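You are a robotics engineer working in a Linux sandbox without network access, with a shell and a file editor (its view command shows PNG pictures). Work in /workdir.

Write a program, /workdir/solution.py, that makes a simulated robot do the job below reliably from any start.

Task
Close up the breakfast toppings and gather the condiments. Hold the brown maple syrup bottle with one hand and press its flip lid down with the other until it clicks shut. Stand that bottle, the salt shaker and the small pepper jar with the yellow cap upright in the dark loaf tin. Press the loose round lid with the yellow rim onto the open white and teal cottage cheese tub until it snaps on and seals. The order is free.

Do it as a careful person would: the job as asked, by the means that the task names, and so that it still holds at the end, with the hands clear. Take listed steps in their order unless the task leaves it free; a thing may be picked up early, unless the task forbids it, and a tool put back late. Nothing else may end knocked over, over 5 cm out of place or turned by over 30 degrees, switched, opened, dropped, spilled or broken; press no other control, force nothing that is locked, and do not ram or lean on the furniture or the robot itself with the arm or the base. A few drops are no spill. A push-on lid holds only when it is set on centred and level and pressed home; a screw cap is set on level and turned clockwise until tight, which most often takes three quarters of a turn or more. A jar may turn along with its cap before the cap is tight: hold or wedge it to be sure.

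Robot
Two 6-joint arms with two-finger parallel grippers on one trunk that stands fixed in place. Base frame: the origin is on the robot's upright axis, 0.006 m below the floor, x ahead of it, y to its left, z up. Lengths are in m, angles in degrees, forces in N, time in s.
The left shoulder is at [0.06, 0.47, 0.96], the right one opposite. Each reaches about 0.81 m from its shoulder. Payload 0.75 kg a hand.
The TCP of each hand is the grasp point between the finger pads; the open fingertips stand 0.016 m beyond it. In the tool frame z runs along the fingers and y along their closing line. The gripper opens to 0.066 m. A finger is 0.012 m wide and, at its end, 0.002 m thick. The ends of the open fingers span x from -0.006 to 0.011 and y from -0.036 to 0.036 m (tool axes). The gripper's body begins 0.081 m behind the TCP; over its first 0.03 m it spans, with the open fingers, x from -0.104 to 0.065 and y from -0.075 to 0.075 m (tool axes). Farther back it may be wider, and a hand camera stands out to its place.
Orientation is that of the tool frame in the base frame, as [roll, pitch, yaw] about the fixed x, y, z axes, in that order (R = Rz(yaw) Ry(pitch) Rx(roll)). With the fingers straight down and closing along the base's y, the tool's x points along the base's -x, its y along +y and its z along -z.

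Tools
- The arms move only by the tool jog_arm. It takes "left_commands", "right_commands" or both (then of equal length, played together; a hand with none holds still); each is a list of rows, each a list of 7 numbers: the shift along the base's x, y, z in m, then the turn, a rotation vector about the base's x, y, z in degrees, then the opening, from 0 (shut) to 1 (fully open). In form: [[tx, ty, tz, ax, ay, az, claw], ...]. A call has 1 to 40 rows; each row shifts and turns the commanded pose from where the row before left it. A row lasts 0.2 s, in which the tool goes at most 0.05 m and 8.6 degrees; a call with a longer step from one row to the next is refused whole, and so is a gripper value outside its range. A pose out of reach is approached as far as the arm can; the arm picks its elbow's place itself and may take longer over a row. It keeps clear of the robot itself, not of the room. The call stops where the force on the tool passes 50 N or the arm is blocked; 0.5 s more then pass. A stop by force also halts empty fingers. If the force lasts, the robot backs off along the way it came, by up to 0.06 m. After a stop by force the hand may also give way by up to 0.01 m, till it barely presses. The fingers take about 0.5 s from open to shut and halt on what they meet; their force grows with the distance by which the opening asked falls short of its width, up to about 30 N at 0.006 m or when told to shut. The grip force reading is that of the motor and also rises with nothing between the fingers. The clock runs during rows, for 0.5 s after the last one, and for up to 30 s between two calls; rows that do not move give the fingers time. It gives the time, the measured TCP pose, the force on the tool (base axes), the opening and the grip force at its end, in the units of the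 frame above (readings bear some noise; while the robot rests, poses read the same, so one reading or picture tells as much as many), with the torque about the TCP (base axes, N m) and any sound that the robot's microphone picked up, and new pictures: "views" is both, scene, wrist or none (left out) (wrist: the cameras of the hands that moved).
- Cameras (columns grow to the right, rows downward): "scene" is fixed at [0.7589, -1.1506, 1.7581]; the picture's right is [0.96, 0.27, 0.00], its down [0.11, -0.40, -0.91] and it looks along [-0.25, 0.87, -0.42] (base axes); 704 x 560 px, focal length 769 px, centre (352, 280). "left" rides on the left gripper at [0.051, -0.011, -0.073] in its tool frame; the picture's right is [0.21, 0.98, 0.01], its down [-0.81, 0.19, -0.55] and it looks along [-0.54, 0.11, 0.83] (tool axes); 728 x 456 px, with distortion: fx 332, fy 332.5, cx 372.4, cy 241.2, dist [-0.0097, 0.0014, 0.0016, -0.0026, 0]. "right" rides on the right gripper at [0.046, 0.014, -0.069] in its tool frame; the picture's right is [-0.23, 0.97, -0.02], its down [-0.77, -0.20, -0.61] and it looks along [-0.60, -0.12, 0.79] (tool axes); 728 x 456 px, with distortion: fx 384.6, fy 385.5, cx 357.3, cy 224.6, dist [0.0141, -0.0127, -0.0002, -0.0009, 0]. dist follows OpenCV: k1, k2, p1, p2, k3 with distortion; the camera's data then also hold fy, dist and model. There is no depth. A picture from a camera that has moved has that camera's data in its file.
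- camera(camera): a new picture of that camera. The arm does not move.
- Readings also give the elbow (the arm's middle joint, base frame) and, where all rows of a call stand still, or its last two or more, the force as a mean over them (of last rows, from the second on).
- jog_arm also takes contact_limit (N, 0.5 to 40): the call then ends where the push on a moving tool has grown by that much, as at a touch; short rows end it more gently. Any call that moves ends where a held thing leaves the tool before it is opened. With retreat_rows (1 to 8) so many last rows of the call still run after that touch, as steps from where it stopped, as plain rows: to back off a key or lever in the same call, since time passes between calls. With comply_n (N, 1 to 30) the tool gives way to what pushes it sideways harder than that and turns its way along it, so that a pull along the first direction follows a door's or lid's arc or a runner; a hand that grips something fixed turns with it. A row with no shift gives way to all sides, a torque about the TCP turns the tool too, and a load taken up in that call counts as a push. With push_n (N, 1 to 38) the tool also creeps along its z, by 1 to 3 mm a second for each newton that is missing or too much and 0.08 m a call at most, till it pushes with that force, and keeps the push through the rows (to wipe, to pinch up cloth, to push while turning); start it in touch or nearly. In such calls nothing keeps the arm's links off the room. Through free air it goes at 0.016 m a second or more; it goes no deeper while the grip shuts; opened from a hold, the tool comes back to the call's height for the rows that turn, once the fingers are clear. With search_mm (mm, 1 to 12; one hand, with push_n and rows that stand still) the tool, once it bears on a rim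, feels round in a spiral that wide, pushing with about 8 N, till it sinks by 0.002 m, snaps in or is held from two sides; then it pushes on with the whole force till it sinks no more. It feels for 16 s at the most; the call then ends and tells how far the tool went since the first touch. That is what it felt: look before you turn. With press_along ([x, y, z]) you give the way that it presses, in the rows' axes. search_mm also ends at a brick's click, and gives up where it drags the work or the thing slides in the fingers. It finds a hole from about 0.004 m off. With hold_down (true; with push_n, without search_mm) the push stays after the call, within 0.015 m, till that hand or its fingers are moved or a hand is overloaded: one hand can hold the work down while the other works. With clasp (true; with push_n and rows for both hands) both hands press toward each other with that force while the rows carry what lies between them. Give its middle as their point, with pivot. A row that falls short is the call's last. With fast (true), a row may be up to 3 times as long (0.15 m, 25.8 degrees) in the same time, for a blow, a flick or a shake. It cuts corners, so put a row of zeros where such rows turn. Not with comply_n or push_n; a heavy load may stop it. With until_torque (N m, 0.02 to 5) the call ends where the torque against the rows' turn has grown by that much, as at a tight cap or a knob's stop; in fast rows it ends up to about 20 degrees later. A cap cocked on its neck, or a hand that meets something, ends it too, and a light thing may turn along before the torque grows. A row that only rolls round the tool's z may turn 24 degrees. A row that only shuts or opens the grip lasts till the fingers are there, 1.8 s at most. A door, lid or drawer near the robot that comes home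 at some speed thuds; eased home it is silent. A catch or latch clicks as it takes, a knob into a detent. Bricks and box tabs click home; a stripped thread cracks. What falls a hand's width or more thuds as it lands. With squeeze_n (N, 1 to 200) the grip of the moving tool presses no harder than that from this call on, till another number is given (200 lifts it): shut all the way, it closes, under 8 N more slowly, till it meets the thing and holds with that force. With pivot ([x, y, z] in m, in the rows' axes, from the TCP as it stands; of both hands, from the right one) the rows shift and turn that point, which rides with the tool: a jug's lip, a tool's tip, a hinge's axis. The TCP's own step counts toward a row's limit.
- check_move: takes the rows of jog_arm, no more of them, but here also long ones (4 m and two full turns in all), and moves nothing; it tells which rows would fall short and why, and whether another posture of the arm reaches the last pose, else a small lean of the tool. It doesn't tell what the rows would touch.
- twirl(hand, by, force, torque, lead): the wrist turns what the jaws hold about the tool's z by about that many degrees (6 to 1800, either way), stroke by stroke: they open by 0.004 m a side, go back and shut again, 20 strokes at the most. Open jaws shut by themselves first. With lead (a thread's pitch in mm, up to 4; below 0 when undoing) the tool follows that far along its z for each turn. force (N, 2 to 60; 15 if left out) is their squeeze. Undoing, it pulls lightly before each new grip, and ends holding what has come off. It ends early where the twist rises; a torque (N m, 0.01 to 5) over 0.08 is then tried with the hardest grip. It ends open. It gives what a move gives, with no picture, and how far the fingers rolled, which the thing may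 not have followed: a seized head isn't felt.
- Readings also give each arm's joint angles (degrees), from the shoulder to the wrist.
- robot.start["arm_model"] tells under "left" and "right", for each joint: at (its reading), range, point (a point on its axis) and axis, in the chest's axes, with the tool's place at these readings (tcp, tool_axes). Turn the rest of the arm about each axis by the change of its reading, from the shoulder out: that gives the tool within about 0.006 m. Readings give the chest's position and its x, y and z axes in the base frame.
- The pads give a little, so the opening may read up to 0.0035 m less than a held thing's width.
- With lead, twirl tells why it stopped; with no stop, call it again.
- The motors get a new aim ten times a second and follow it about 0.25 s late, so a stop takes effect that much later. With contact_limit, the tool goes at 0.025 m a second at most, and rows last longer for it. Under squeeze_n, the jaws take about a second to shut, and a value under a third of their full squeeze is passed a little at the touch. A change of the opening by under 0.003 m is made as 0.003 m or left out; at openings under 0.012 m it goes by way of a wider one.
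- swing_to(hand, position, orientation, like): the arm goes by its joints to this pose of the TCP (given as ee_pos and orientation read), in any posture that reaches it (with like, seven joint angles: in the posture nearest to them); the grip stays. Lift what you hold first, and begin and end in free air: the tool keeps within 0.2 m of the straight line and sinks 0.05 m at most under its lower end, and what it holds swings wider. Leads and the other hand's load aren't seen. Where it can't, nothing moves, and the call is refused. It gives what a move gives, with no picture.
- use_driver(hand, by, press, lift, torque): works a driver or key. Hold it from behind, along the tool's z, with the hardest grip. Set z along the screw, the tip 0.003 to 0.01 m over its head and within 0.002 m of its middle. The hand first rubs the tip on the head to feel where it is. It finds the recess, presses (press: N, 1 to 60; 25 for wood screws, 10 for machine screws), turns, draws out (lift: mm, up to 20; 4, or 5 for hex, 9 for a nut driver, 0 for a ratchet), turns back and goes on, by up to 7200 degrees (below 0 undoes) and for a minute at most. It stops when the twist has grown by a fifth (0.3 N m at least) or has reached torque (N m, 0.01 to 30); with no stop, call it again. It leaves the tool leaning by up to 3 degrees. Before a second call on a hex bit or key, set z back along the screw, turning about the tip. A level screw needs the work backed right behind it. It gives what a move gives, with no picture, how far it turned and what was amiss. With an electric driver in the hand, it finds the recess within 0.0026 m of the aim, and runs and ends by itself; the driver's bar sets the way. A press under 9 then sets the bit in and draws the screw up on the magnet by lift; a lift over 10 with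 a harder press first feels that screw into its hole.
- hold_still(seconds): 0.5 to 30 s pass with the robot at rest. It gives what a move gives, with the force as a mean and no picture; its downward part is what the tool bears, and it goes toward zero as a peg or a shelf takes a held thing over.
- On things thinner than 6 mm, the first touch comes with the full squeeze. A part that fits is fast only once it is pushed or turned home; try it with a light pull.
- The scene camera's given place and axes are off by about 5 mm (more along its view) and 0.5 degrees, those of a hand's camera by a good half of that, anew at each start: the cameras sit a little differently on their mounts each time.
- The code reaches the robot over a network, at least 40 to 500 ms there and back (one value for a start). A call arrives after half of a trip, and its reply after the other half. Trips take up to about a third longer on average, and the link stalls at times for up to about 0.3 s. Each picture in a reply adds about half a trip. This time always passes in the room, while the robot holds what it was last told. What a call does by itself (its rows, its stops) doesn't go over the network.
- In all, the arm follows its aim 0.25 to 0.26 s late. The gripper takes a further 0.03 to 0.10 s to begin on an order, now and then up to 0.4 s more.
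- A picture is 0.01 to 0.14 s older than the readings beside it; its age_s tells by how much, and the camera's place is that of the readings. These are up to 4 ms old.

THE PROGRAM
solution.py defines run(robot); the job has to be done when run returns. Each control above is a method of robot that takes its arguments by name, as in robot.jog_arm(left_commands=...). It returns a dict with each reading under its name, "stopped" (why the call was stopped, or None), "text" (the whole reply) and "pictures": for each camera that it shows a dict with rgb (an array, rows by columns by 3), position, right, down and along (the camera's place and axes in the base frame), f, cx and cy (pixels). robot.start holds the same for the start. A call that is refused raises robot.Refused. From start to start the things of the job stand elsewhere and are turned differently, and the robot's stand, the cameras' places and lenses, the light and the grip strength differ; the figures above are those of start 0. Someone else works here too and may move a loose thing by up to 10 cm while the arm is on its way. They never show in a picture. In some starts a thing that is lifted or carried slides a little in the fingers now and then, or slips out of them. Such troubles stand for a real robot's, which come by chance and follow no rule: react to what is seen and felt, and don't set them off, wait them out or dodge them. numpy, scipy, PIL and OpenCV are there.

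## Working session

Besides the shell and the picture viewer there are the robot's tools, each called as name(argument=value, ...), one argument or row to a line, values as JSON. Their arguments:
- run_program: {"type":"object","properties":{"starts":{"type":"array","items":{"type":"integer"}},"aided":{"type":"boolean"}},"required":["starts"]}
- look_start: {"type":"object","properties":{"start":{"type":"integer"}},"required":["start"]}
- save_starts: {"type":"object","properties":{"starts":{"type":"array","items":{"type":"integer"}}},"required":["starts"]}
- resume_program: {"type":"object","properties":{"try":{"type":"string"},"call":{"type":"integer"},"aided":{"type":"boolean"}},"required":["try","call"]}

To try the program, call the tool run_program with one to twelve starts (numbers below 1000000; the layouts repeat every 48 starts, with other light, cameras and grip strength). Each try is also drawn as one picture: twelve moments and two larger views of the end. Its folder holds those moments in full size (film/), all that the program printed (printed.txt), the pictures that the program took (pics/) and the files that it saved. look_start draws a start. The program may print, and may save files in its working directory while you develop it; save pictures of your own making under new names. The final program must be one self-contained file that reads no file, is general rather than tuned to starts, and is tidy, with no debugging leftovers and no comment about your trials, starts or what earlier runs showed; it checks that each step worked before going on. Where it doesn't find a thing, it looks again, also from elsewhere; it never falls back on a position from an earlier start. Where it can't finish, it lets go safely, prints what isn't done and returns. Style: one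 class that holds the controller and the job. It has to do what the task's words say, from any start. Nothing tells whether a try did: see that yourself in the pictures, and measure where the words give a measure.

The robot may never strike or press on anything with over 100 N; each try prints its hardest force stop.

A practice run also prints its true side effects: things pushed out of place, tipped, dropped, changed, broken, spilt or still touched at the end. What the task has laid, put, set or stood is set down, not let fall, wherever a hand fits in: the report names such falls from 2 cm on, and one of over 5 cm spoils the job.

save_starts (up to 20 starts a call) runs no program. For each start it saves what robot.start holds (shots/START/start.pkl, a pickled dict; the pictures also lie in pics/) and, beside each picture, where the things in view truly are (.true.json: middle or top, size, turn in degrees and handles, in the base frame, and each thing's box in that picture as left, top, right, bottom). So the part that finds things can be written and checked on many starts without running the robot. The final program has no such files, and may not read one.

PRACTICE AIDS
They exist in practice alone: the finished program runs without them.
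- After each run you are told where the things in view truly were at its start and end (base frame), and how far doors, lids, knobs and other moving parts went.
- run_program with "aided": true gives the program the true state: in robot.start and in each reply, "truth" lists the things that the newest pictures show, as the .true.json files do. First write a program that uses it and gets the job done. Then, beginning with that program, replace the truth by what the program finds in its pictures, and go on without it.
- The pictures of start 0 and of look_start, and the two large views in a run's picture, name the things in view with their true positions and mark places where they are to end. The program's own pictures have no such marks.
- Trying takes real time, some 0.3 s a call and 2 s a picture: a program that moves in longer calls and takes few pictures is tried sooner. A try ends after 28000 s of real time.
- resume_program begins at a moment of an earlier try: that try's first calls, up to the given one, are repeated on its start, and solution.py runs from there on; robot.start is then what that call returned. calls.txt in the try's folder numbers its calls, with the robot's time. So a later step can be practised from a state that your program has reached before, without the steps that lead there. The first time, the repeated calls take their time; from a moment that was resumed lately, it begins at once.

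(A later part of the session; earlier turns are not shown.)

```bash
cd /workdir/dev && cat parts/40_things.py
```

```text
#CONSTANTS

# Colours as ranges of log brightness, log red/green and log green/blue, relative to the counter.
COLOURS = {None: ((0, 0, 0), (0, 0, 0)), "white": ((0.0, -0.18, -0.16), (2, 0.06, 0.02)),
           "pale": ((-0.45, -0.15, -0.15), (0.35, 0.08, 0.05)), "grey": ((-2, -0.15, -0.15), (0.05, 0.1, 0.1)),
           "dark": ((-1.1, -0.08, -0.16), (-0.27, 0.08, 0.03)),
           "yellow": ((-0.5, -0.02, 0.25), (2, 0.25, 3)), "orange": ((-0.6, 0.2, 0.35), (2, 0.6, 3)),
           "brown": ((-1.0, 0.08, 0.03), (0, 0.5, 1))}

# Shapes as rings from the foot up: height, half length and half width in mm, squareness, whether the
# ring shows as an edge, and the colour from there to the next ring.
SHAPES = {
    "tin": ((2, 117, 52, 20, True, "dark"), (70, 130, 66, 20, False, None), (74, 134.7, 70, 16, True, None),
            (75.5, 126, 61.5, 24, True, "dark")),
    "bottle": ((2, 37, 23.5, 2.6, True, None), (45, 37.5, 23.5, 2.6, False, "brown"),
               (108, 38.8, 24.2, 2.6, False, "brown"), (157, 18.5, 18.5, 2, False, None),
               (164, 20, 20, 2, True, "orange"), (178, 20, 20, 2, True, "orange")),
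    "tub": ((1, 38.5, 38.5, 2, True, None), (15, 40, 40, 2, False, "white"), (118, 48.3, 48.3, 2, True, "white")),
    "lid": ((1, 52.2, 52.2, 2, True, "yellow"), (9, 52, 52, 2, True, "yellow"), (8.2, 41.5, 41.5, 2, True, None),
            (8.2, 36.5, 36.5, 2, True, "white")),
    "upturned lid": ((1, 52, 52, 2, True, "yellow"), (10, 52.2, 52.2, 2, True, None), (9.9, 50, 50, 2, False, None),
                     (2, 48, 48, 2, False, "yellow")),
    "jar": ((4, 22, 22, 2, True, None), (78, 22.8, 22.8, 2, False, None), (92, 21, 21, 2, True, "yellow"),
            (110.5, 20.3, 20.3, 2, True, "yellow")),
    "salt": ((3, 18, 18, 2, True, "pale"), (57, 17.5, 17.5, 2, True, "grey"), (74, 17.5, 17.5, 2, True, "grey"),
             (85, 17.8, 17.8, 2, True, None), (92, 9, 9, 2, False, None)),
    "flap": ((-4, 20, 20, 2, True, "orange"), (4, 20, 20, 2, True, "orange"))}
SHAPES["shut bottle"] = (*SHAPES["bottle"][:-1], (186.5, 20, 20, 2, True, "orange"))

# Half length, half width and height of the things, which grow with the workplace: these are their
# sizes on a counter of the height FULL_SCALE.
SIZES = {"tin": (0.1347, 0.07, 0.0755), "bottle": (0.0388, 0.0248, 0.1793), "tub": (0.0483, 0.0483, 0.1178),
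         "lid": (0.0528, 0.0528, 0.0103), "jar": (0.0232, 0.0232, 0.1115), "salt": (0.0227, 0.0227, 0.0948)}
FULL_SCALE, TIN_FLOOR = 0.928, 0.005
HINGE = np.array([0, 0.0199, 0.1803])
#FUNCTIONS

def mesh(thing):
    shut = thing.name == "bottle" and thing.flap < 10 * DEG
    return shape_mesh("shut " * int(shut) + "upturned " * thing.upturned + thing.name)


@cache
def shape_mesh(name):
    """Rings of points over a shape, with its normals and its directions round and up."""
    rings, circle = SHAPES[name], heading(np.arange(0.5, 40) * np.pi / 20)
    rings = ((rings[0][0], 1, 1, 2, False, rings[0][5]), *rings, (rings[-1][0], 1, 1, 2, False, None))
    loops = [(circle / np.linalg.norm(circle, power, axis=1)[:, None] * [x, y, 0] + z * UP) / 1000
             for z, x, y, power, _, _ in rings]
    rows = []
    for low, high, below, above in zip(loops, loops[1:], rings, rings[1:]):
        count = round(np.linalg.norm(high - low, axis=1).mean() / (0.004 + rings[1][1] / 12000))
        parts = [((step + 0.5) / count, False, below[5]) for step in range(count)]
        for part, crease, colour in parts + [(0, True, None)] * below[4] + [(1, True, None)] * above[4]:
            points = low + part * (high - low)
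            around = unit(np.roll(points, -1, 0) - np.roll(points, 1, 0))
            rows.append((points, np.cross(around, high - low), around, unit(high - low), crease, COLOURS[colour]))
    return [np.array(column) for column in zip(*rows)]


def outline(thing, eye):
    """What an eye sees of a thing, in the thing's own frame: edges with their directions, and spots
    with their colours."""
    points, normals, around, upward, crease, colour = mesh(thing)
    facing = (((eye - thing.position) @ thing.axes / thing.size - points) * normals).sum(2)
    onward = np.roll(facing, -1, 1)
    rim, front = (facing * onward < 0) & ~crease[:, None], (facing > 0) & crease[:, None]
    part = (facing[rim] / (facing[rim] - onward[rim]))[:, None]
    sides = points[rim] + part * (np.roll(points, -1, 1)[rim] - points[rim])
    creases, once = np.unique(points[front].round(5), axis=0, return_index=True)
    rows, columns = np.nonzero((facing > 0) & colour.any((1, 2))[:, None])
    chosen = np.linspace(0, len(rows) - 1, min(len(rows), 47)).astype(int)
    return (np.vstack([sides, creases]), np.vstack([upward[rim], around[front][once]]),
            points[rows[chosen], columns[chosen]], colour[rows[chosen]])


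def edge_layers(image):
    """Cosine and sine of twice the edges' direction, scaled by how much an edge stands out."""
    x, y = cv2.Scharr(image, -1, 1, 0, scale=1 / 32), cv2.Scharr(image, -1, 0, 1, scale=1 / 32)
    xx, yy, xy = (cv2.transform(both, np.ones((1, 3))) for both in (x * x, y * y, x * y))
    strength = 0.5 * (xx + yy) + blur(xx + yy, 2.5) + 0.03**2
    return blur(cv2.merge([(yy - xx) / strength, -2 * xy / strength]), 0.8)


def flap_pose(bottle, angle):
    """The middle and the axes of the bottle's flip lid when it stands open by an angle."""
    axes = bottle.axes @ rotation([-angle, 0, 0])
    return bottle.position + bottle.size[2] * (bottle.axes @ HINGE + axes @ [0, -0.0207, 0.0025]), axes


def changed(record, **changes):
    return SimpleNamespace(**{**vars(record), **changes})


def fit_of(thing):
    return thing.fit


def middle(thing):
    return thing.position + mesh(thing)[0][-1, 0, 2] / 2 * thing.size[2] * thing.axes[:, 2]


def tub_top(tub):
    return tub.position + tub.size[2] * SIZES["tub"][2] * UP


def tilt(thing):
    return np.arccos(np.clip(thing.axes[2, 2], -1, 1))


def moved(thing, shift=0.0, turn=np.eye(3), pivot=None):
    """A thing shifted, and turned about a pivot or its middle."""
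    pivot = middle(thing) if pivot is None else pivot
    return changed(thing, position=pivot + turn @ (thing.position - pivot) + shift, axes=turn @ thing.axes)

#INIT
        self.things = {}
        self.random = np.random.default_rng(0)
#BODY

    # ---------------------------------------------------------------- finding things

    def rate(self, thing, views, grain, positions, frames):
        """How well poses near a thing's own fit the pictures, seen `grain` metres to a pixel.

        Gives for each pose the summed fit and how many views' worth of the thing was in sight.
        """
        fit, sight = np.zeros((2, len(positions)))
        for view in views:
            limit = np.array(view.rgb.shape[1::-1])
            distance = np.linalg.norm(middle(thing) - view.position)
            corners = project(view, thing.position + mesh(thing)[0][::3, ::10] * thing.size @ thing.axes.T)
            if (sample(view.free, corners / 4) > distance).mean() < 0.2:
                continue
            edges, directions, spots, colours = outline(thing, view.position)
            pixels = project(view, positions[:, None] + np.vstack([edges, spots]) @ frames.swapaxes(-1, -2))
            ends = project(view, thing.position + np.array([edges, edges + 0.001 * directions]) * thing.size @ thing.axes.T)
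            slants = heading(2 * bearing(ends[1] - ends[0]))[:, :2]
            shrink = max(1.0, grain * view.lens[0, 0] / distance)
            low = np.clip(pixels.min(0).min(0) - 6 * shrink, 0, limit - 40).astype(int)
            high = np.clip(pixels.max(0).max(0) + 6 * shrink, low + 40, limit).astype(int)
            size = np.ceil((high - low) / shrink).astype(int)
            image = cv2.resize(view.rgb[low[1]:high[1], low[0]:high[0]], size, interpolation=cv2.INTER_AREA)
            image = np.log((blur(image / self.grey[view.camera], 0.6) + 0.15) / 1.15)
            seen, count = sample(view.free, pixels / 4) > distance, len(edges)
            pixels = (pixels - low + 0.5) * size / (high - low) - 0.5
            along = (sample(edge_layers(image), pixels[:, :count]) * slants).sum(2)
            fit += (along * seen[:, :count]).mean(1)
            sight += seen[:, :count].mean(1)
            if len(spots):
                red, green, blue = cv2.split(sample(image, pixels[:, count:]))
                tint = np.array([(red + green + blue) / 3, red - green, green - blue])
                inside = np.minimum(tint - colours.T[:, :1], colours.T[:, 1:] - tint).min(0)
                fit += 0.15 * (np.clip(inside / 0.04, -1, 1) * seen[:, count:]).mean(1)
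        return fit, sight

    def refine(self, thing, views, shift, turn, grains, stretch=0.0, pivot=None):
        """Improve a thing's pose and size by trying random changes of about the given sizes."""
        spread = np.r_[shift, turn, stretch, stretch]
        for grain in grains:
            centre = middle(thing) if pivot is None else pivot
            changes = self.random.normal(size=(60, 8)) * spread
            changes = np.vstack([changes, -changes])
            turns = Rotation.from_rotvec(changes[:, 3:6]).as_matrix()
            fit, _ = self.rate(thing, views, grain, centre + turns @ (thing.position - centre) + changes[:, :3],
                               turns @ thing.axes * thing.size * np.exp(changes[:, None, [6, 6, 7]]))
            best = changes[np.argsort(-fit)[:14]]
            step, spread = best.mean(0), 0.3 * spread + 0.7 * np.sqrt((best**2).mean(0))
            size = np.clip(thing.size * np.exp(step[[6, 6, 7]]), *np.array([0.88, 1.12]) * self.counter / FULL_SCALE)
            thing = changed(moved(thing, step[:3], rotation(step[3:6]), centre), size=size)
        return self.judge(thing, views)

    def judge(self, thing, views):
        fit, sight = self.rate(thing, views, 0.0015, thing.position[None], thing.axes * thing.size)
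        return changed(thing, fit=fit[0] / (sight[0] + 0.2 * max(len(views), 1)**0.5), sight=sight[0])

    def unhidden(self, views, thing):
        """The views with those parts struck out in which other things stand before a thing."""
        def cover(view, other, rows=slice(None)):
            pixels = project(view, other.position + mesh(other)[0][rows] * other.size @ other.axes.T)
            hull = cv2.convexHull(np.int32(pixels.reshape(-1, 2) / 4))
            return cv2.fillConvexPoly(np.zeros(view.free.shape, np.uint8), hull, 1) > 0

        views = [changed(view, free=view.free.copy()) for view in views]
        for view, other in product(views, self.things.values()):
            above = other.position[2] - thing.position[2]
            its, own = (np.linalg.norm((one.position - view.position)[:2]) for one in (other, thing))
            if other.name == "tin" and thing.name in GRIPS and self.in_tin(thing):
                rim = mesh(other)[0][:, 0, 2] > SIZES["tin"][2] - 0.001
                view.free[cover(view, other) & ~cover(view, other, rim)] = 0
            elif above > 0.08 or above > -0.08 and its < own and other.name not in (thing.name, "tin", "lid"):
                view.free[cover(view, other)] = 0
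        return views

    def over_counter(self, points, margin=0.0):
        return points @ self.inward > self.edge + margin

    def support(self, name, points):
        """The height at which a thing would rest at some points."""
        height = np.where(self.over_counter(points), self.counter, PLATFORM_TOP)
        if name == "tin":
            return height
        tin = self.things["tin"]
        inside = (np.abs((points - tin.position) @ tin.axes) < tin.size * SIZES["tin"])[..., :2].all(-1)
        if name == "lid":
            top = tub_top(self.things["tub"])
            height = np.where(np.linalg.norm((points - top)[..., :2], axis=-1) < 0.035, top[2] - 0.004, height)
        return np.where(inside, self.counter + TIN_FLOOR, height)

    def search(self, thing, views, allowed, stretch=0.0):
        """The place among the allowed cells of the map where a thing fits best, resting as it does now."""
        length, width, height = SIZES[thing.name]
        grain = 0.002 + 0.045 * length
        yaws = np.linspace(0, np.pi, max(1, round(2 * (length - width) / grain - 2)), endpoint=False)
        if np.sin(tilt(thing)) > 0.2:
            grain = 0.0045
            yaws = np.arange(0, 2 * np.pi, 6 * grain / max(height, 2 * length))
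        spots = level_grid(MAP_LOW, MAP_HIGH, 1.7 * grain, middle(thing)[2] - self.support(thing.name, middle(thing)))
        spots = spots[on_map(allowed, spots)]
        spots[:, 2] += self.support(thing.name, spots)
        tiles = spots[:, :2] // (0.04 + 14 * grain)
        found = [self.judge(thing, views)]
        for tile in np.unique(tiles, axis=0):
            own, guesses = spots[(tiles == tile).all(1)], []
            clear = self.unhidden(views, moved(thing, own.mean(0) - middle(thing)))
            for yaw in yaws:
                guess = moved(thing, own.mean(0) - middle(thing), rot_z(yaw))
                positions = guess.position + own - own.mean(0)
                fit, sight = self.rate(guess, clear, grain, positions, guess.axes * thing.size)
                fit /= sight + 1
                guesses.append(changed(guess, position=positions[fit.argmax()], fit=fit.max()))
            found.append(max(guesses, key=fit_of))
        found.sort(key=fit_of, reverse=True)
        return max((self.fit_resting(guess, views, stretch, True) for guess in found[:8]
                    if guess.fit >= 0.6 * found[0].fit - 0.1), key=fit_of)

    def fit_resting(self, thing, views, stretch=0.0, turn=False):
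        """Fit a thing where it rests: its place and, if asked, its size and how it is turned."""
        length, width, _ = SIZES[thing.name]
        turn = (turn and (length != width or np.sin(tilt(thing)) > 0.2)) * min(0.007 / length, 0.18)
        thing = self.refine(thing, self.unhidden(views, thing), (0.004, 0.004, 0), (0, 0, turn),
                            np.geomspace(0.002 + 0.03 * length, 0.001, 9), stretch)
        rivals = [other for name, other in self.things.items() if name != thing.name and {name, thing.name} <= {*GRIPS}]
        mistaken = any(np.linalg.norm(other.position - thing.position) < 0.025 for other in rivals)
        return changed(thing, fit=0.0) if mistaken else thing

    def find_flap(self, bottle, views):
        """The bottle turned so that its hinge is where the open flip lid shows, with that lid's angle."""
        def flap(turn, angle, grain):
            guess = changed(bottle, axes=bottle.axes @ rot_z(turn * DEG), flap=angle * DEG)
            position, axes = flap_pose(guess, guess.flap)
            lid = changed(bottle, name="flap", position=position, axes=axes)
            fit, sight = self.rate(lid, views, grain, position[None], axes * lid.size)
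            return fit[0] / (sight[0] + 0.3), turn, angle, guess

        _, turn, angle, _ = max(flap(turn, angle, 0.004) for turn in (0, 180) for angle in range(6, 151, 12))
        for step in (6, 3, 1.5):
            _, turn, angle, best = max(flap(turn + a * step, angle + b * step, 0.0005 * step)
                                         for a, b in product((-1, 0, 1), repeat=2))
        if angle < 12:
            return changed(bottle, flap=max(angle, 1) * DEG)
        return best

    def find_things(self):
        """Search the map's taken cells within the arms' reach for all things of the job."""
        grid = level_grid(MAP_LOW, MAP_HIGH, CELL, self.counter)
        reach = np.min([np.linalg.norm((grid - SHOULDER[hand][0])[..., :2], axis=2) for hand in HANDS], 0)
        depth = CELL * ndimage.distance_transform_edt(ndimage.maximum_filter(self.clutter, 9))
        allowed = (reach < 0.78) & self.over_counter(grid, 0.015) & (depth < 0.15)
        self.things = {}
        for name, (_, width, _) in SIZES.items():
            guess = SimpleNamespace(name=name, position=self.counter * UP + (self.edge + 0.01) * self.inward, axes=np.eye(3),
                                    size=np.full(3, self.counter / FULL_SCALE), flap=2.0 * (name == "bottle"), upturned=False)
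            thing = self.search(guess, self.views, allowed & (depth > max(0.8 * width - 0.02, 0)),
                                0.04 if name == "salt" else 0.01)
            self.things[name] = changed(thing, usual=thing.fit)
            allowed &= np.linalg.norm(grid - thing.position, axis=2) > width + 0.01
        self.things["bottle"] = self.find_flap(self.things["bottle"], self.views)
```

```bash
cd /workdir/dev && cat parts/50_plan.py
```

```text
#CONSTANTS

# The top of the trunk's platform, its front and its half width.
PLATFORM_TOP, PLATFORM_FRONT, PLATFORM_SIDE = 0.833, 0.18, 0.6

# The tilts at which things that have fallen come to rest: lying, or leaning on something.
FALLEN = {"salt": (93, 60, 30), "jar": (90, 60, 30), "bottle": (90, 65, 45, 25)}
#FUNCTIONS

def outside(*distances):
    """The distance to a box, given the distances beyond its faces along each axis."""
    distances = np.array(distances)
    return np.sqrt((np.maximum(distances, 0)**2).sum(0)) + np.minimum(distances.max(0), 0)


def distance_to(thing, points):
    x, y, z = np.moveaxis((points - thing.position) @ thing.axes / thing.size, -1, 0)
    length, width, height = SIZES[thing.name]
    if thing.name == "tin":
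        wall = outside(np.abs(x) - length + 0.03, np.abs(y) - width + 0.03) - 0.03
        inner = np.interp(z, (0.005, height), (0.024, 0.009))
        return thing.size[0] * outside(np.maximum(wall, -inner - wall), z - height)
    if thing.name == "bottle":
        length, width = (np.interp(z, (0.108, 0.157), (half, 0.02)) for half in (length, width))
    return thing.size[0] * outside(np.hypot(np.maximum(np.abs(x) - length + width, 0), y) - width,
                                   np.abs(z - height / 2) - height / 2)


def distance_to_flap(bottle, points):
    centre, axes = flap_pose(bottle, bottle.flap)
    x, y, z = np.moveaxis((points - centre) @ axes, -1, 0)
    return outside(np.hypot(x, y) - 0.022, np.abs(z) - 0.005)


def distance_to_platform(points):
    x, y, z = np.moveaxis(points, -1, 0)
    return outside(x - PLATFORM_FRONT, np.abs(y) - PLATFORM_SIDE, z - PLATFORM_TOP)


def skin(thing):
    """Points spread over a thing."""
    return thing.position + mesh(thing)[0][:, ::5].reshape(-1, 3) * thing.size @ thing.axes.T


def carried(thing, pose):
    """A thing that is given in the tool frame, in the base frame."""
    return changed(thing, position=pose[0] + pose[1] @ thing.position, axes=pose[1] @ thing.axes)


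def in_tool(thing, pose):
    return changed(thing, position=(thing.position - pose[0]) @ pose[1], axes=pose[1].T @ thing.axes)


def nearer_hand(point):
    return "left" if point[1] > 0 else "right"


def strain(path):
    """A cost for postures near the joints' limits or with a straight elbow or wrist."""
    low = np.r_[JOINT_LOW[:2], 35 * DEG, JOINT_LOW[3], 22 * DEG, JOINT_LOW[5]]
    return 2 * np.exp(-np.minimum(path - low, JOINT_HIGH - path) / DEG / [5, 5, 6, 5, 7, 5]).sum(-1)


def squeeze(gap, scale=0.008):
    """A cost for passing close to something."""
    return 4 * np.exp(np.minimum(-gap / scale, 20))

#INIT
        self.load = dict.fromkeys(HANDS)
        self.clutter_gaps = {}
        self.doubts = set()
#BODY

    # ---------------------------------------------------------------- planning moves

    def map_obstacles(self):
        """Keep the distances to what stands on the counter besides the things of the job."""
        grid = level_grid(MAP_LOW, MAP_HIGH, CELL, self.counter)
        foreign = self.over_counter(grid, 0.015)
        for thing in self.things.values():
            foreign &= ~ndimage.binary_fill_holes(distance_to(thing, grid) < 0.035)
        for low, high in ((0.02, 0.04), (0.05, 0.07), (0.08, CLUTTER_HEIGHT)):
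            taken = ndimage.binary_opening(foreign & (self.clutter > low), np.ones((5, 5)))
            self.clutter_gaps[high] = np.float32(CELL * ndimage.distance_transform_edt(~taken) - 0.015)

    @contextmanager
    def supposing(self, name, thing):
        """Plan as if a thing stood elsewhere, or were gone."""
        known = self.things
        self.things = {key: value for key, value in {**known, name: thing}.items() if value}
        try:
            yield
        finally:
            self.things = known

    def platform_gaps(self, hand, path, points):
        """Distances of an arm's points to the platform: the true ones, or those by which the robot guards itself."""
        gaps = distance_to_platform(points)
        for index in np.flatnonzero(gaps[:, :2 * len(FINGER)].min(1) < 0.05):
            q = path[index]
            position, axes = forward(self.shoulder[hand], q)
            read, read_axes = forward(SHOULDER[hand], q - self.joint_errors(hand, q))
            guarded = distance_to_platform(read + (points[index] - position) @ axes @ read_axes.T) - 0.003
            gaps[index, :HAND_BALLS] = np.minimum(gaps[index], guarded)[:HAND_BALLS]
        return gaps

    def crowding(self, hand, path, opening, load=None, touch=(), other=None, scale=0.008):
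        """For each posture, a cost for how near the arm and its load come to anything.

        The fingers may meet what `touch` names. `other` holds the balls of the other arm.
        """
        balls = np.array([self.arm_balls(hand, q, width)[:-4] for q, width in zip(path, np.broadcast_to(opening, len(path)))])
        if load:
            points = np.array([skin(carried(load, forward(self.shoulder[hand], q))) for q in path])
            balls = np.concatenate([balls, np.pad(points, ((0, 0), (0, 0), (0, 1)))], 1)
        points, radii = balls[..., :3], balls[..., 3]
        x, y, z = np.moveaxis(points, -1, 0)
        gaps = {name: distance_to(thing, points) for name, thing in self.things.items()}
        if "bottle" in self.things and self.things["bottle"].flap > 30 * DEG:
            gaps["flap"] = distance_to_flap(self.things["bottle"], points)
        gaps["counter"] = outside(self.edge - points @ self.inward, z - self.counter)
        gaps["platform"] = self.platform_gaps(hand, path, points)
        gaps["head"] = np.hypot(x + 0.19, y) - 0.1
        if other is not None:
            gaps["arm"] = (cdist(other[:, :3], points.reshape(-1, 3)) - other[:, 3:]).min(0).reshape(x.shape)
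        for name in set(touch) & set(gaps):
            gaps[name][:, :2 * len(FINGER)] = 1
        clutter = np.min([outside(on_map(layer, points), z - self.counter - height)
                          for height, layer in self.clutter_gaps.items()], 0)
        return (squeeze((np.min(list(gaps.values()), 0) - radii).min(1), scale)
                + np.clip(2 - (clutter - radii).min(1) / 0.01, 0, 4))

    def trace(self, hand, poses):
        """The postures for a row of tool poses, or None unless the arm passes smoothly through them."""
        path = []
        for position, axes in poses:
            q = inverse(self.shoulder[hand], position, axes)
            if q is None or q[4] < 15 * DEG or (path and np.abs(q - path[-1]).max() > 50 * DEG):
                return None
            path.append(q)

    def balls(self, hand):
        return self.arm_balls(hand, self.posture(hand), self.reading[hand + "_width"])

    def way_cost(self, hand, path):
        """The cost of a free move: its length, its nearness to things, a load that tilts or leaves the counter."""
        load, path = self.load[hand], np.array(path)
        cost = self.crowding(hand, path, max(self.opening[hand], self.reading[hand + "_width"]), load,
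                             other=self.balls(OTHER[hand]), scale=0.012)
        cost = cost + 10 * np.maximum(cost - 3, 0) + 0.2 * strain(path)
        if load:
            positions, frames = map(np.array, zip(*(forward(self.shoulder[hand], q) for q in path)))
            cost += np.interp(positions @ self.inward - self.edge, (-0.03, 0.05), (0.4, 0))
            if load.name != "lid":
                cost += (np.linalg.norm(frames @ self.pose(hand)[1][2] - UP, axis=1) / 0.45)**4
        return (cost + 0.05).sum()

    def kept_upright(self, hand, path):
        """A path with the wrist turned, as far as it can be, so that the load does not tilt."""
        upright, poses = self.pose(hand)[1][2], [forward(self.shoulder[hand], q) for q in path]
        for part in (1, 0.7, 0.4):
            level = [rotation(part * righting(axes @ upright)) @ axes for _, axes in poses]
            traced = self.trace(hand, [(position + HAND * (new - old)[:, 2], new)
                                       for (position, old), new in zip(poses, level)])
            if traced is not None and np.abs(traced - path)[[0, -1]].max() < 20 * DEG:
                return list(traced)
        return path

    def go(self, hand, goal):
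        """Move freely to a posture: up and in as far as needed, across, and down again."""
        self.recover_aim(hand)
        start, step = self.posture(hand), 0.025 if self.load[hand] else 0.04
        ends = []
        for q in (start, goal):
            position = forward(self.shoulder[hand], q)[0]
            paths = (self.straight_path(hand, q, position + rise * UP - back * heading(q[0]), step=0.025)
                     for rise, back in product((0, 0.05, 0.1, 0.16, 0.24), (0, 0.07, 0.15)) if rise or back)
            ends.append([(self.way_cost(hand, path), path) for path in ([q], *paths) if path])
        best, route = np.inf, None
        for (leave, out), (arrive, back) in sorted(product(*ends), key=lambda pair: pair[0][0] + pair[1][0]):
            if leave + arrive < best:
                across = self.joint_path(hand, out[-1], back[-1], step)
                if self.load[hand] and self.load[hand].name != "lid":
                    across = self.kept_upright(hand, across)
                if leave + arrive + 0.05 * len(across) < best:
                    cost = leave + arrive + self.way_cost(hand, across)
                    if cost < best:
                        best, route = cost, out + across + back[::-1] + [goal]
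        require(best < 80, "no free way for the arm")
        self.move(hand, route, rest=1)

    def harmless(self, hand, stop):
        """Whether a move may go on after a stop. With a stretched elbow, friction alone reads as a great force."""
        return ("left the tool" in stop and not self.load[hand]
                or "passed its limit" in stop and self.posture(hand)[2] < STRETCHED
                or "was blocked" in stop and np.linalg.norm(self.reading[hand + "_contact_force"]) < 12)

    def move(self, hand, path, **options):
        """Follow a path to its end, or to within a few millimetres of it where the arm can go no further."""
        require(path, "a move is out of reach")
        for _ in range(3):
            if self.follow({hand: path}, **options):
                return
            stop, gaps = self.reading["stopped"] or "", np.abs(np.array(path) - self.posture(hand)).max(1)
            if not stop and np.linalg.norm(forward(self.shoulder[hand], path[-1])[0] - self.pose(hand)[0]) < 0.009:
                return
            require(self.harmless(hand, stop), f"a move fell short: {stop or 'out of reach'}")
            if gaps[-1] < 2 * DEG:
                return
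            path = path[gaps.argmin():]
        raise RuntimeError("a move keeps being stopped")

    def line(self, hand, position, axes=None, step=0.015, tolerance=None):
        """Move the tool in a straight line."""
        path = self.straight_path(hand, self.posture(hand), position, axes, step)
        self.move(hand, path, rest=2 if tolerance else 0)
        if tolerance:
            self.settle(hand, path[-1], tolerance)

    def rise(self, hand, height, tolerance=None):
        """Raise the tool, drawing it in where it cannot go straight up."""
        q, position = self.posture(hand), self.pose(hand)[0]
        goals = [position + height * UP - back * heading(q[0]) for back in (0, 0.015, 0.03, 0.06)]
        goal = next((goal for goal in goals if self.straight_path(hand, q, goal)), goals[-1])
        self.line(hand, goal, tolerance=tolerance)

    def park(self, hand):
        home = inverse(SHOULDER[hand], SHOULDER[hand][0] + [0.22, 0, 0.27], tool_axes(0, 10 * DEG))
        if np.abs(self.posture(hand) - home).max() > 5 * DEG:
            self.go(hand, home)

    # ---------------------------------------------------------------- looking again

    def viewpoints(self, hand, target, distance, count):
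        """Postures from which a hand's camera sees a point from different sides, with their costs."""
        options, radial = [], bearing(target - SHOULDER[hand][0])
        sight = unit([0, 0, 0.03] - self.mount[hand])
        for turn, lean, roll, far in self.random.uniform((-1.3, 0, -2.8, 0), (1.3, 1.2, 2.8, 1), (400, 4)):
            axes = tool_axes(radial + turn, lean, roll)
            path = self.trace(hand, [(target - axes @ (self.mount[hand] + (distance + 0.4 * far**3) * sight), axes)])
            if path is not None:
                slant = np.arccos(-(axes @ sight)[2])
                options.append((6 * far**3 + (abs(slant - 0.55) / 0.35)**3, path[0], axes @ sight))
        if not options:
            return []
        costs, postures, sights = map(np.array, zip(*options))
        costs += strain(postures) + self.crowding(hand, postures, OPENING, scale=0.03)**3
        chosen, q = [], self.posture(hand)
        for _ in range(count):
            best = (costs + 0.3 * np.abs(postures - q).max(1)).argmin()
            q = postures[best]
            chosen.append((costs[best], q))
            costs += 3 * np.maximum(1 - np.linalg.norm(sights - sights[best], axis=1) / 0.8, 0)
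        return [option for option in chosen if option[0] < 15]

    def look_at(self, target, distance=0.25, count=2, hand=None):
        """Picture a point from several sides."""
        hand = hand or nearer_hand(target)
        views = []
        self.park(OTHER[hand])
        self.opening[hand] = OPENING
        for _, q in self.viewpoints(hand, target, distance, count):
            self.go(hand, q)
            views += self.take_pictures([hand], scene=not views)
        return views

    def search_near(self, thing, views, radius):
        """Search for a thing round the place where it is thought to be."""
        grid = level_grid(MAP_LOW, MAP_HIGH, CELL, middle(thing)[2])
        solid = self.over_counter(grid) | (np.abs(grid[..., :2]) < (PLATFORM_FRONT, PLATFORM_SIDE)).all(2)
        return self.search(thing, views, solid & (np.linalg.norm(grid - middle(thing), axis=2) < radius))

    def notice(self, views):
        """Follow things that the pictures show to have moved. Tells whether there are any."""
        riders = [thing for thing in self.things.values() if self.in_tin(thing)]
        for thing in [thing for thing in self.things.values() if not self.in_tin(thing)]:
            here = self.fit_resting(thing, views)
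            if here.sight > 0.5 and here.fit < 0.6 * thing.usual:
                found = self.search_near(thing, self.unhidden(views, thing), 0.12)
                before = self.judge(found, [view for view in self.views[:3] if view.camera == "scene"])
                shift, least = found.position - thing.position, max(here.fit + 0.15, before.fit + 0.12)
                if found.fit > max(0.7 * thing.usual, least) and np.linalg.norm(shift) > 0.008:
                    for other in [found, *(moved(rider, shift) for rider in riders if thing.name == "tin")]:
                        self.things[other.name] = other
                        self.doubts.add(other.name)
                    return True
        return False

    def convincing(self, thing):
        """Whether a fit is good enough to go by. In the dark tin things show less well, the glass shaker least."""
        return thing.fit > thing.usual * (0.75 if not self.in_tin(thing) else 0.48 if thing.name == "salt" else 0.6)

    def locate(self, name, hand=None):
        """Find a thing anew from near by. If it is not there, look farther round and for it lying."""
        self.doubts.discard(name)
        thing, views = self.things[name], []
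        guesses = [thing]
        for radius, distance, count in ((0.03, 0.24, 2), (0.15, 0.3, 3), (0.33, 0.38, 3)):
            views += self.look_at(middle(thing), distance, count, hand)
            found = max((self.search_near(guess, views, radius) for guess in guesses), key=fit_of)
            if self.convincing(found):
                if name in FALLEN and tilt(found) > 0.2:
                    found = self.refine(found, views, [0.002] * 3, [0.05] * 3, np.geomspace(0.003, 0.001, 12))
                self.things[name] = self.find_flap(found, views) if found.flap else found
                self.notice(views)
                return
            foot = np.r_[middle(thing)[:2], self.support(name, middle(thing))]
            guesses = [changed(thing, position=foot + thing.size[0] * SIZES[name][1] * np.sin(angle * DEG) * UP
                               - SIZES[name][2] / 2 * np.sin(angle * DEG) * heading(np.pi / 2), axes=rotation([-angle * DEG, 0, 0]))
                       for angle in (0, *FALLEN.get(name, ()))]
            if name == "lid":
                guesses = [changed(guesses[0], upturned=upturned) for upturned in (False, True)]
        raise RuntimeError(f"the {name} is not to be seen")
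```

```bash
cd /workdir/dev && cat parts/60_carry.py parts/70_flap.py
```

```text
#CONSTANTS

# Where things are gripped: the height, the width there, the leans of the tool, and the sides from which
# it may come. On the bottle's cap the fingers keep clear of the flip lid's hinge and thumb tab.
GRIPS = {"jar": ((0.072, 0.046, range(0, 76, 15), range(0, 360, 20)),),
         "salt": ((0.068, 0.037, range(0, 76, 15), range(0, 360, 20)),),
         "bottle": ((0.1, 0.0495, range(50, 81, 10), (0, 180)),
                    (0.169, 0.04, range(0, 76, 15), (*range(54, 127, 18), *range(225, 316, 18))))}
PAD = 0.009
#FUNCTIONS

def grip_pose(thing, grip, back=0.0, rise=0.0):
    """The tool's pose for a grip on a thing, drawn back along itself or raised."""
    axes = thing.axes @ tool_axes(grip.side, grip.lean, grip.roll)
    point = thing.position + grip.height * thing.size[2] * thing.axes[:, 2]
    return point + rise * UP - (PAD + back) * axes[:, 2], axes


def stand_off(thing, grip):
    """How far the tool has to be drawn back for the fingers to be clear of a thing."""
    length, _, height = SIZES[thing.name]
    return 0.025 + min((height - grip.height) / max(np.cos(grip.lean), 0.1), length / max(np.sin(grip.lean), 0.1))


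def pair_cost(pick, place):
    """The cost of two like grips and of the wrist's swing between them, which must not go the long way round."""
    swing = np.abs(pick.path[0] - place.path[0])
    return pick.cost + place.cost + (swing[3] / (130 * DEG))**4 if swing[5] < 160 * DEG else np.inf

#INIT
        self.put_back = None
        self.failed_grips = []
#BODY

    # ---------------------------------------------------------------- carrying things

    def lift_height(self, thing):
        return SIZES["tin"][2] * thing.size[2] + 0.02 if self.in_tin(thing) else 0.03

    def in_tin(self, thing):
        return self.support(thing.name, middle(thing)) == self.counter + TIN_FLOOR

    def grip_cost(self, grip):
        thing, hand = grip.thing, grip.hand
        with self.supposing(thing.name, thing):
            near = self.crowding(hand, grip.path, grip.width + 0.018, touch=[thing.name]).max()
            if thing.flap:
                near = max(near, 2 * self.crowding(hand, grip.path[1:2], grip.width, touch=[thing.name], scale=0.004)[0])
        if grip.lift[0]:
            shift = grip_pose(thing, grip, *grip.lift)[0] - grip_pose(thing, grip)[0]
            near = max(near, self.standing_cost(moved(thing, 0.8 * shift))) + 10 * grip.lift[0]
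        failures = self.failed_grips.count((thing.name, hand, grip.lean, grip.roll))
        return strain(grip.path).max() + 0.3 * (grip.lean / (45 * DEG) - 0.7)**2 + near + 0.3 * failures**2

    def grips(self, thing, wanted=None):
        """The usable grips on a thing as it stands. Grips that hold it alike have the same key."""
        found, lift = {}, self.lift_height(thing)
        for hand, (height, width, leans, sides), roll in product(HANDS, GRIPS[thing.name], (0, 180)):
            for lean, side in product(leans, sides):
                key = (hand, height, lean, roll, side * (thing.name == "bottle"))
                if wanted is not None and key not in wanted:
                    continue
                for back in (0, 0.015, 0.03, 0.06) if lean >= 30 else [0]:
                    grip = SimpleNamespace(hand=hand, height=height, width=width * thing.size[0], thing=thing,
                                           side=side * DEG, lean=lean * DEG, roll=roll * DEG,
                                           lift=(back, lift - back * np.cos(lean * DEG)))
                    offsets = (grip.lift, (0, 0), (stand_off(thing, grip) / 2, 0), (stand_off(thing, grip), 0))
                    grip.path = self.trace(hand, (grip_pose(thing, grip, *offset) for offset in offsets))
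                    if grip.path is not None:
                        grip.cost = self.grip_cost(grip)
                        if grip.cost < (found[key].cost if key in found else 7):
                            found[key] = grip
                        if grip.path[0][2] > STRETCHED:
                            break
        return found

    def standing_cost(self, thing):
        """A cost for how near a thing would stand to others."""
        points = skin(thing)
        gap = min(distance_to(other, points).min() for other in self.things.values() if other.name != thing.name)
        return squeeze(gap, 0.006 if self.in_tin(thing) else 0.015)

    def free_stands(self, thing, yaws):
        """Poses between the arms in which a thing may be stood for a while, with their costs."""
        along = np.cross(UP, self.inward)
        spots = [(self.edge + depth) * self.inward + side * along + self.counter * UP
                 for depth, side in product((0.055, 0.1, 0.145), np.arange(-0.25, 0.26, 0.05))]
        spots = [(8 * max(np.linalg.norm(spot - SHOULDER[hand][0]) - 0.5 for hand in HANDS), spot) for spot in spots
                 if min(on_map(layer, spot) for layer in self.clutter_gaps.values()) > 0.05]
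        spots += [(4, np.array([PLATFORM_FRONT - 0.06, y, PLATFORM_TOP])) for y in (-0.06, 0.06)]
        stands = [(cost, changed(thing, position=spot, axes=rot_z(yaw))) for (cost, spot), yaw in product(spots, yaws)]
        stands = [(cost + 3 * self.standing_cost(stand), stand) for cost, stand in stands if not self.in_tin(stand)]
        return sorted((option for option in stands if option[0] < 6), key=first)

    def best_carry(self, picks, goals):
        """The cheapest pair of like grips on a thing where it is and at one of its goals."""
        best = (np.inf, None, None)
        for cost, goal in sorted(goals, key=first):
            wanted = {key for key, pick in picks.items() if cost + pick.cost + 0.3 < best[0]}
            for key, place in self.grips(goal, wanted).items():
                best = min(best, (cost + pair_cost(picks[key], place), picks[key], place), key=first)
        return best

    def plan_carry(self, name, goals):
        """Grips that take a thing to a goal, or else to a stand from which it can go on."""
        thing = self.things[name]
        picks = self.grips(thing)
        best = self.best_carry(picks, goals)
        if best[0] > 6:
            places = {}
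            for cost, goal in sorted(goals, key=first)[:24]:
                for key, place in self.grips(goal).items():
                    places[key] = min(places.get(key, np.inf), cost + place.cost)
            floor = 3 + min(places.values(), default=np.inf) + min((pick.cost for pick in picks.values()), default=np.inf)
            for cost, stand in self.free_stands(thing, np.arange(8 if name == "bottle" else 1) * 45 * DEG)[:40]:
                if floor + cost + 1 < best[0]:
                    grips = self.grips(stand)
                    onward = min((grip.cost + places.get(key, np.inf) for key, grip in grips.items()), default=np.inf)
                    for key in grips.keys() & picks.keys():
                        total = 3 + cost + pair_cost(picks[key], grips[key]) + onward
                        best = min(best, (total, picks[key], grips[key]), key=first)
        require(best[1], f"no grip takes the {name} to its place")
        return best

    def confirm(self, name, hand):
        """Check from close by that nothing was moved, and give the thing as this hand's camera sees it."""
        thing, views = self.things[name], self.take_pictures([hand], scene=True)
        require(not self.notice(views), "something was moved")
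        seen = self.fit_resting(thing, [view for view in views if view.camera == hand])
        shift = seen.position - thing.position
        require(seen.sight < 0.4 or seen.fit > 0.4 * thing.usual and np.linalg.norm(shift) < 0.015,
                f"the {name} is not where it was")
        self.things[name] = moved(thing, np.clip(2 * seen.sight - 0.6, 0, 1) * shift)
        return self.things[name]

    def grasp(self, grip):
        hand, name = grip.hand, grip.thing.name
        self.park(OTHER[hand])
        self.opening[hand] = OPENING
        self.go(hand, grip.path[-1])
        thing = self.confirm(name, hand)
        self.opening[hand] = min(grip.width + 0.02, OPENING)
        self.line(hand, *grip_pose(thing, grip, stand_off(thing, grip) - 0.01), tolerance=0.002)
        self.line(hand, *grip_pose(thing, grip), step=0.01, tolerance=0.0012)
        width = self.set_fingers(hand, 0)
        require(abs(width - grip.width) < 0.009, f"the fingers missed the {name}")

    def release(self, hand, back):
        """Open the fingers, as wide as there is room, and draw them back."""
        self.load[hand], least = None, min(self.reading[hand + "_width"] + 0.018, OPENING)
        narrow, wide = self.crowding(hand, [self.posture(hand)] * 2, [least, OPENING])
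        self.set_fingers(hand, OPENING if wide < min(narrow, 2) else least)
        position, axes = self.pose(hand)
        self.line(hand, position - back * axes[:, 2], step=0.01)

    def check_load(self, hand):
        """Measure how the carried thing sits in the fingers, in case it has slid."""
        views = self.take_pictures([hand], scene=True)
        load, (position, axes), pads = self.load[hand], self.pose(hand), np.array([0, 0, PAD])
        require(self.reading[hand + "_width"] > 0.002, f"the {load.name} slipped out")
        require(not self.notice(views), "something was moved")
        views = [changed(view, position=(view.position - position) @ axes, axes=axes.T @ view.axes) for view in views]

        def slide(fit):
            return np.linalg.norm(skin(fit) - skin(load), axis=1).max()

        fits = (self.refine(moved(load, 0, rot_y(turn), pads), views, (0.005, 0.001, 0.005), (0.01, 0.08, 0.01),
                            np.geomspace(0.003, 0.0006, 14), pivot=pads) for turn in (0, 0, -0.35, 0.35))
        best = max(fits, key=lambda fit: fit.fit - 2 * slide(fit))
        if best.fit > max(0.5 * load.usual, self.judge(load, views).fit + 0.05) and slide(best) > 0.005:
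            self.load[hand] = best

    def set_down(self, place):
        """Stand the carried thing upright where a grip has it, and see that it stays there."""
        hand, goal = place.hand, place.thing
        self.go(hand, place.path[0])
        self.check_load(hand)
        axes, load = grip_pose(goal, place)[1], self.load[hand]
        axes = rotation(righting(axes @ load.axes[:, 2])) @ axes
        position = goal.position - axes @ load.position
        above = position + self.lift_height(goal) * UP
        path = self.trace(hand, [(above, axes)])
        if path is not None and (path[0][2] > STRETCHED or not place.lift[0]):
            self.line(hand, above, axes, tolerance=0.003)
        self.line(hand, position + 0.012 * UP, axes, step=0.012, tolerance=0.002)
        self.line(hand, position - 0.003 * UP, axes, step=0.004)
        self.things[goal.name] = goal
        self.release(hand, stand_off(goal, place))
        self.placed.add(goal.name)
        self.locate(goal.name, hand)

    def pick_up(self, pick):
        self.grasp(pick)
        self.placed.discard(pick.thing.name)
        thing = self.things.pop(pick.thing.name)
        self.load[pick.hand] = in_tool(thing, self.pose(pick.hand))
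        return thing

    def carry(self, name, goals):
        """Take a thing one stage towards the best of its goals."""
        _, pick, place = self.plan_carry(name, goals)
        self.failed_grips.append((name, pick.hand, pick.lean, pick.roll))
        thing = self.pick_up(pick)
        self.put_back = partial(self.set_down, pick)
        self.line(pick.hand, *grip_pose(thing, pick, *pick.lift), step=0.008)
        self.set_down(place)
        self.failed_grips.pop()

    def plan_righting(self, thing):
        """A grip on a fallen thing, and the stages in which it is tipped up over its foot."""
        side, (height, width, _, _) = bearing(-thing.axes[2]), GRIPS[thing.name][-1]
        pivot = thing.position + thing.size[0] * SIZES[thing.name][1] * thing.axes @ heading(side)
        ways = []
        for swing, x, y in product(range(-180, 181, 45), *[(0, -0.03, 0.03)] * 2):
            stages = [moved(thing, part * np.array([x, y, 0]), rot_z(part**1.5 * swing * DEG) @ rotation(part * righting(thing.axes[:, 2])), pivot)
                      for part in np.linspace(0, 1, 10)]
            ground = self.support(thing.name, stages[-1].position + 0.035 * heading(np.arange(6.0)))
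            if np.ptp(ground) == 0:
                stages[-1].position[2] = ground[0]
                ways.append((max(map(self.standing_cost, stages[5:])) + abs(swing) / 120 + 300 * height * np.hypot(x, y), stages))
        best = (np.inf, None, None)
        for (cost, stages), hand, lean, roll in product(sorted(ways, key=first), HANDS, range(30, 106, 15), (0, 180)):
            if cost < best[0]:
                grip = SimpleNamespace(hand=hand, height=height, width=width * thing.size[0], thing=thing, side=side, lean=lean * DEG, roll=roll * DEG)
                back = stand_off(thing, grip)
                poses = [grip_pose(thing, grip, back), *(grip_pose(stage, grip) for stage in stages), grip_pose(stages[-1], grip, back), grip_pose(stages[-1], grip, rise=self.lift_height(stages[-1]))]
                cost += self.steps_cost(hand, [(*pose, grip.width + 0.012) for pose in poses], [thing.name])
                if cost < best[0]:
                    best = (cost, changed(grip, path=self.trace(hand, poses)[::-1]), stages)
        require(best[0] < 30, f"the {thing.name} cannot be stood up")
        return best

    def stand_up(self, name):
        _, grip, stages = self.plan_righting(self.things[name])
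        self.pick_up(grip)
        self.put_back = None
        for stage in stages[1:]:
            self.line(grip.hand, *grip_pose(stage, grip, rise=0.003), step=0.008)
        self.set_down(changed(grip, thing=stages[-1]))

    def slots(self, name):
        """Poses of a thing in the tin, with costs that allow for the things that are still to come."""
        tin, places = self.things["tin"], np.linspace(0.072, -0.072, 13)
        away = tin.position - SHOULDER[nearer_hand(tin.position)][0]
        axes = tin.axes if away @ tin.axes[:, 0] > 0 else tin.axes @ rot_z(np.pi)
        others = [self.things[other] for other in GRIPS if other != name]
        taken = [(other.position - tin.position) @ axes[:, 0] / tin.size[0] for other in others if self.in_tin(other)]
        later = [other.name for other in others if not self.in_tin(other)]

        def slot(name, x, y, yaw):
            return changed(self.things[name], position=tin.position + axes @ (tin.size * [x, y, TIN_FLOOR]),
                           axes=axes @ rot_z(yaw * DEG))

        @cache
        def reach(name, x):
            grips = (self.grips(slot(name, x, 0, yaw)) for yaw in ((90, 270) if name == "bottle" else [0]))
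            return min((grip.cost for own in grips for grip in own.values()), default=12)

        def outlook(x, rest):
            cost = 2 * squeeze(np.diff(sorted([x, *taken, *rest])).min() - 0.047, 0.006) if rest else 0
            if cost > 4:
                return np.inf
            return cost + sum(reach(other, place) + (place > x) * (1 if other == "bottle" else 12)
                              for other, place in zip(later, rest))

        slots = []
        for x in places:
            own = min(outlook(x, rest) for rest in permutations(places, len(later)))
            for y, yaw in product([0], range(0, 360, 20)) if name == "bottle" else product((-0.01, 0, 0.01), [0]):
                cost = self.standing_cost(slot(name, x, y, yaw))
                if cost < 2 and own < np.inf:
                    slots.append((own + 2 * cost, slot(name, x, y, yaw)))
        slots.sort(key=first)
        return [(cost - slots[0][0], pose) for cost, pose in slots[:60]]
#CONSTANTS

# The way of the fingertips that swings the flip lid over, behind and above its hinge, and the distances
# from the hinge at which they then press.
SWEEP = ((0.058, 0.045), (0.058, -0.004), (0.036, 0.002), (0.018, 0.018), (0.0, 0.028), (-0.016, 0.026),
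         (-0.026, 0.02), (-0.032, 0.016))
LEVERS = (0.029, 0.035, 0.04)
#FUNCTIONS

def by_hinge(bottle, behind, above):
    return bottle.position + bottle.axes @ (HINGE * bottle.size[2] + [0, behind * bottle.size[2], above])


def sweep_poses(bottle, stance):
    axes = bottle.axes @ stance
    return [(by_hinge(bottle, *point) - FINGERTIP * axes[:, 2], axes) for point in SWEEP]


def pressing_pose(bottle, stance, lever):
    """The tool's pose with the lowest corner of its fingertips just over the flip lid."""
    axes = bottle.axes @ stance
    return by_hinge(bottle, -lever, 0.012) - axes @ [0.009 if axes[2, 0] < 0 else -0.005, 0, FINGERTIP], axes

#BODY

    # ---------------------------------------------------------------- the bottle's flip lid

    def plan_shutting(self, bottle):
        """The cheapest grip on the bottle's body with a stance in which the other hand shuts its lid."""
        height, _, leans, sides = GRIPS["bottle"][0]
        holds = self.grips(bottle, set(product(HANDS, [height], leans, (0, 180), sides)))
        holds = sorted(holds.values(), key=lambda grip: grip.cost)
        hands, best = {OTHER[grip.hand] for grip in holds}, (np.inf, None, None)
        for hand, turn, lean, roll in product(sorted(hands), range(-45, 46, 15), (35, 45, 55, 65), (0, 180)):
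            stance = tool_axes((turn - 90) * DEG, lean * DEG, roll * DEG)
            ramp = np.arctan2(-stance[1, 2], -stance[2, 2]) - roll / 15 * DEG
            path = self.trace(hand, sweep_poses(bottle, stance)) if ramp > bottle.flap - 112 * DEG else None
            if path is None:
                continue
            for hold in holds:
                cost = hold.cost + strain(path).max() + (turn / 45)**2 + (lean / 50)**4
                if hold.hand != hand and cost < best[0]:
                    other = self.arm_balls(hold.hand, hold.path[1], hold.width)
                    with self.supposing("bottle", bottle):
                        cost += self.crowding(hand, path, 0, touch=["bottle", "flap"], other=other).max()
                    best = min(best, (cost, hold, stance), key=first)
        return best

    def push(self, hand, force, towards=None, rest=3):
        """Bear down with the fingertips, at rest or on a level way."""
        path = [] if towards is None else self.straight_path(
            hand, self.posture(hand), np.r_[towards[:2], self.pose(hand)[0][2]], step=0.008)
        self.crept.add(hand)
        self.follow({hand: path or []}, rest, push_n=force, press_along=[0, 0, -1])

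    def press(self, hand, sound):
        """Press down ever harder until a sound is heard, and tell whether it was.

        The arm relaxes before it rises, so that the fingertips drag nothing along.
        """
        for force in (12, 22, 30, 35):
            self.push(hand, force, rest=18)
            if sound in self.heard:
                break
        self.push(hand, 12, rest=12)
        self.push(hand, 1, rest=18)
        self.rise(hand, 0.04, tolerance=0.008)
        return sound in self.heard

    def shut_bottle(self):
        """Hold the bottle where both hands reach it, swing its lid over and press it until it clicks."""
        bottle = self.things["bottle"]
        cost, hold, stance = self.plan_shutting(bottle)
        if cost > 4:
            goals, least = [], cost - 2
            for own, stand in self.free_stands(bottle, np.arange(-40, 221, 20) * DEG):
                if own < least:
                    goals.append((own + self.plan_shutting(stand)[0], stand))
                    least = min(least, goals[-1][0])
            if least < cost - 2:
                self.carry("bottle", [(2 * own, stand) for own, stand in goals if own < min(least + 2, cost - 2)])
                return
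        require(hold, "the bottle cannot be reached with both hands")
        self.grasp(hold)
        hand, bottle = OTHER[hold.hand], self.things["bottle"]
        self.opening[hand] = 0
        self.go(hand, self.trace(hand, sweep_poses(bottle, stance))[0])
        for position, axes in sweep_poses(bottle, stance)[1:-1]:
            self.line(hand, position, axes, step=0.006)
        for lever in LEVERS:
            self.line(hand, *pressing_pose(bottle, stance, lever), step=0.006, tolerance=0.003)
            if self.press(hand, "click"):
                self.things["bottle"] = changed(bottle, flap=0)
                break
        self.park(hand)
        self.release(hold.hand, stand_off(bottle, hold))
        require(self.things["bottle"].flap == 0, "the flip lid did not click")
```

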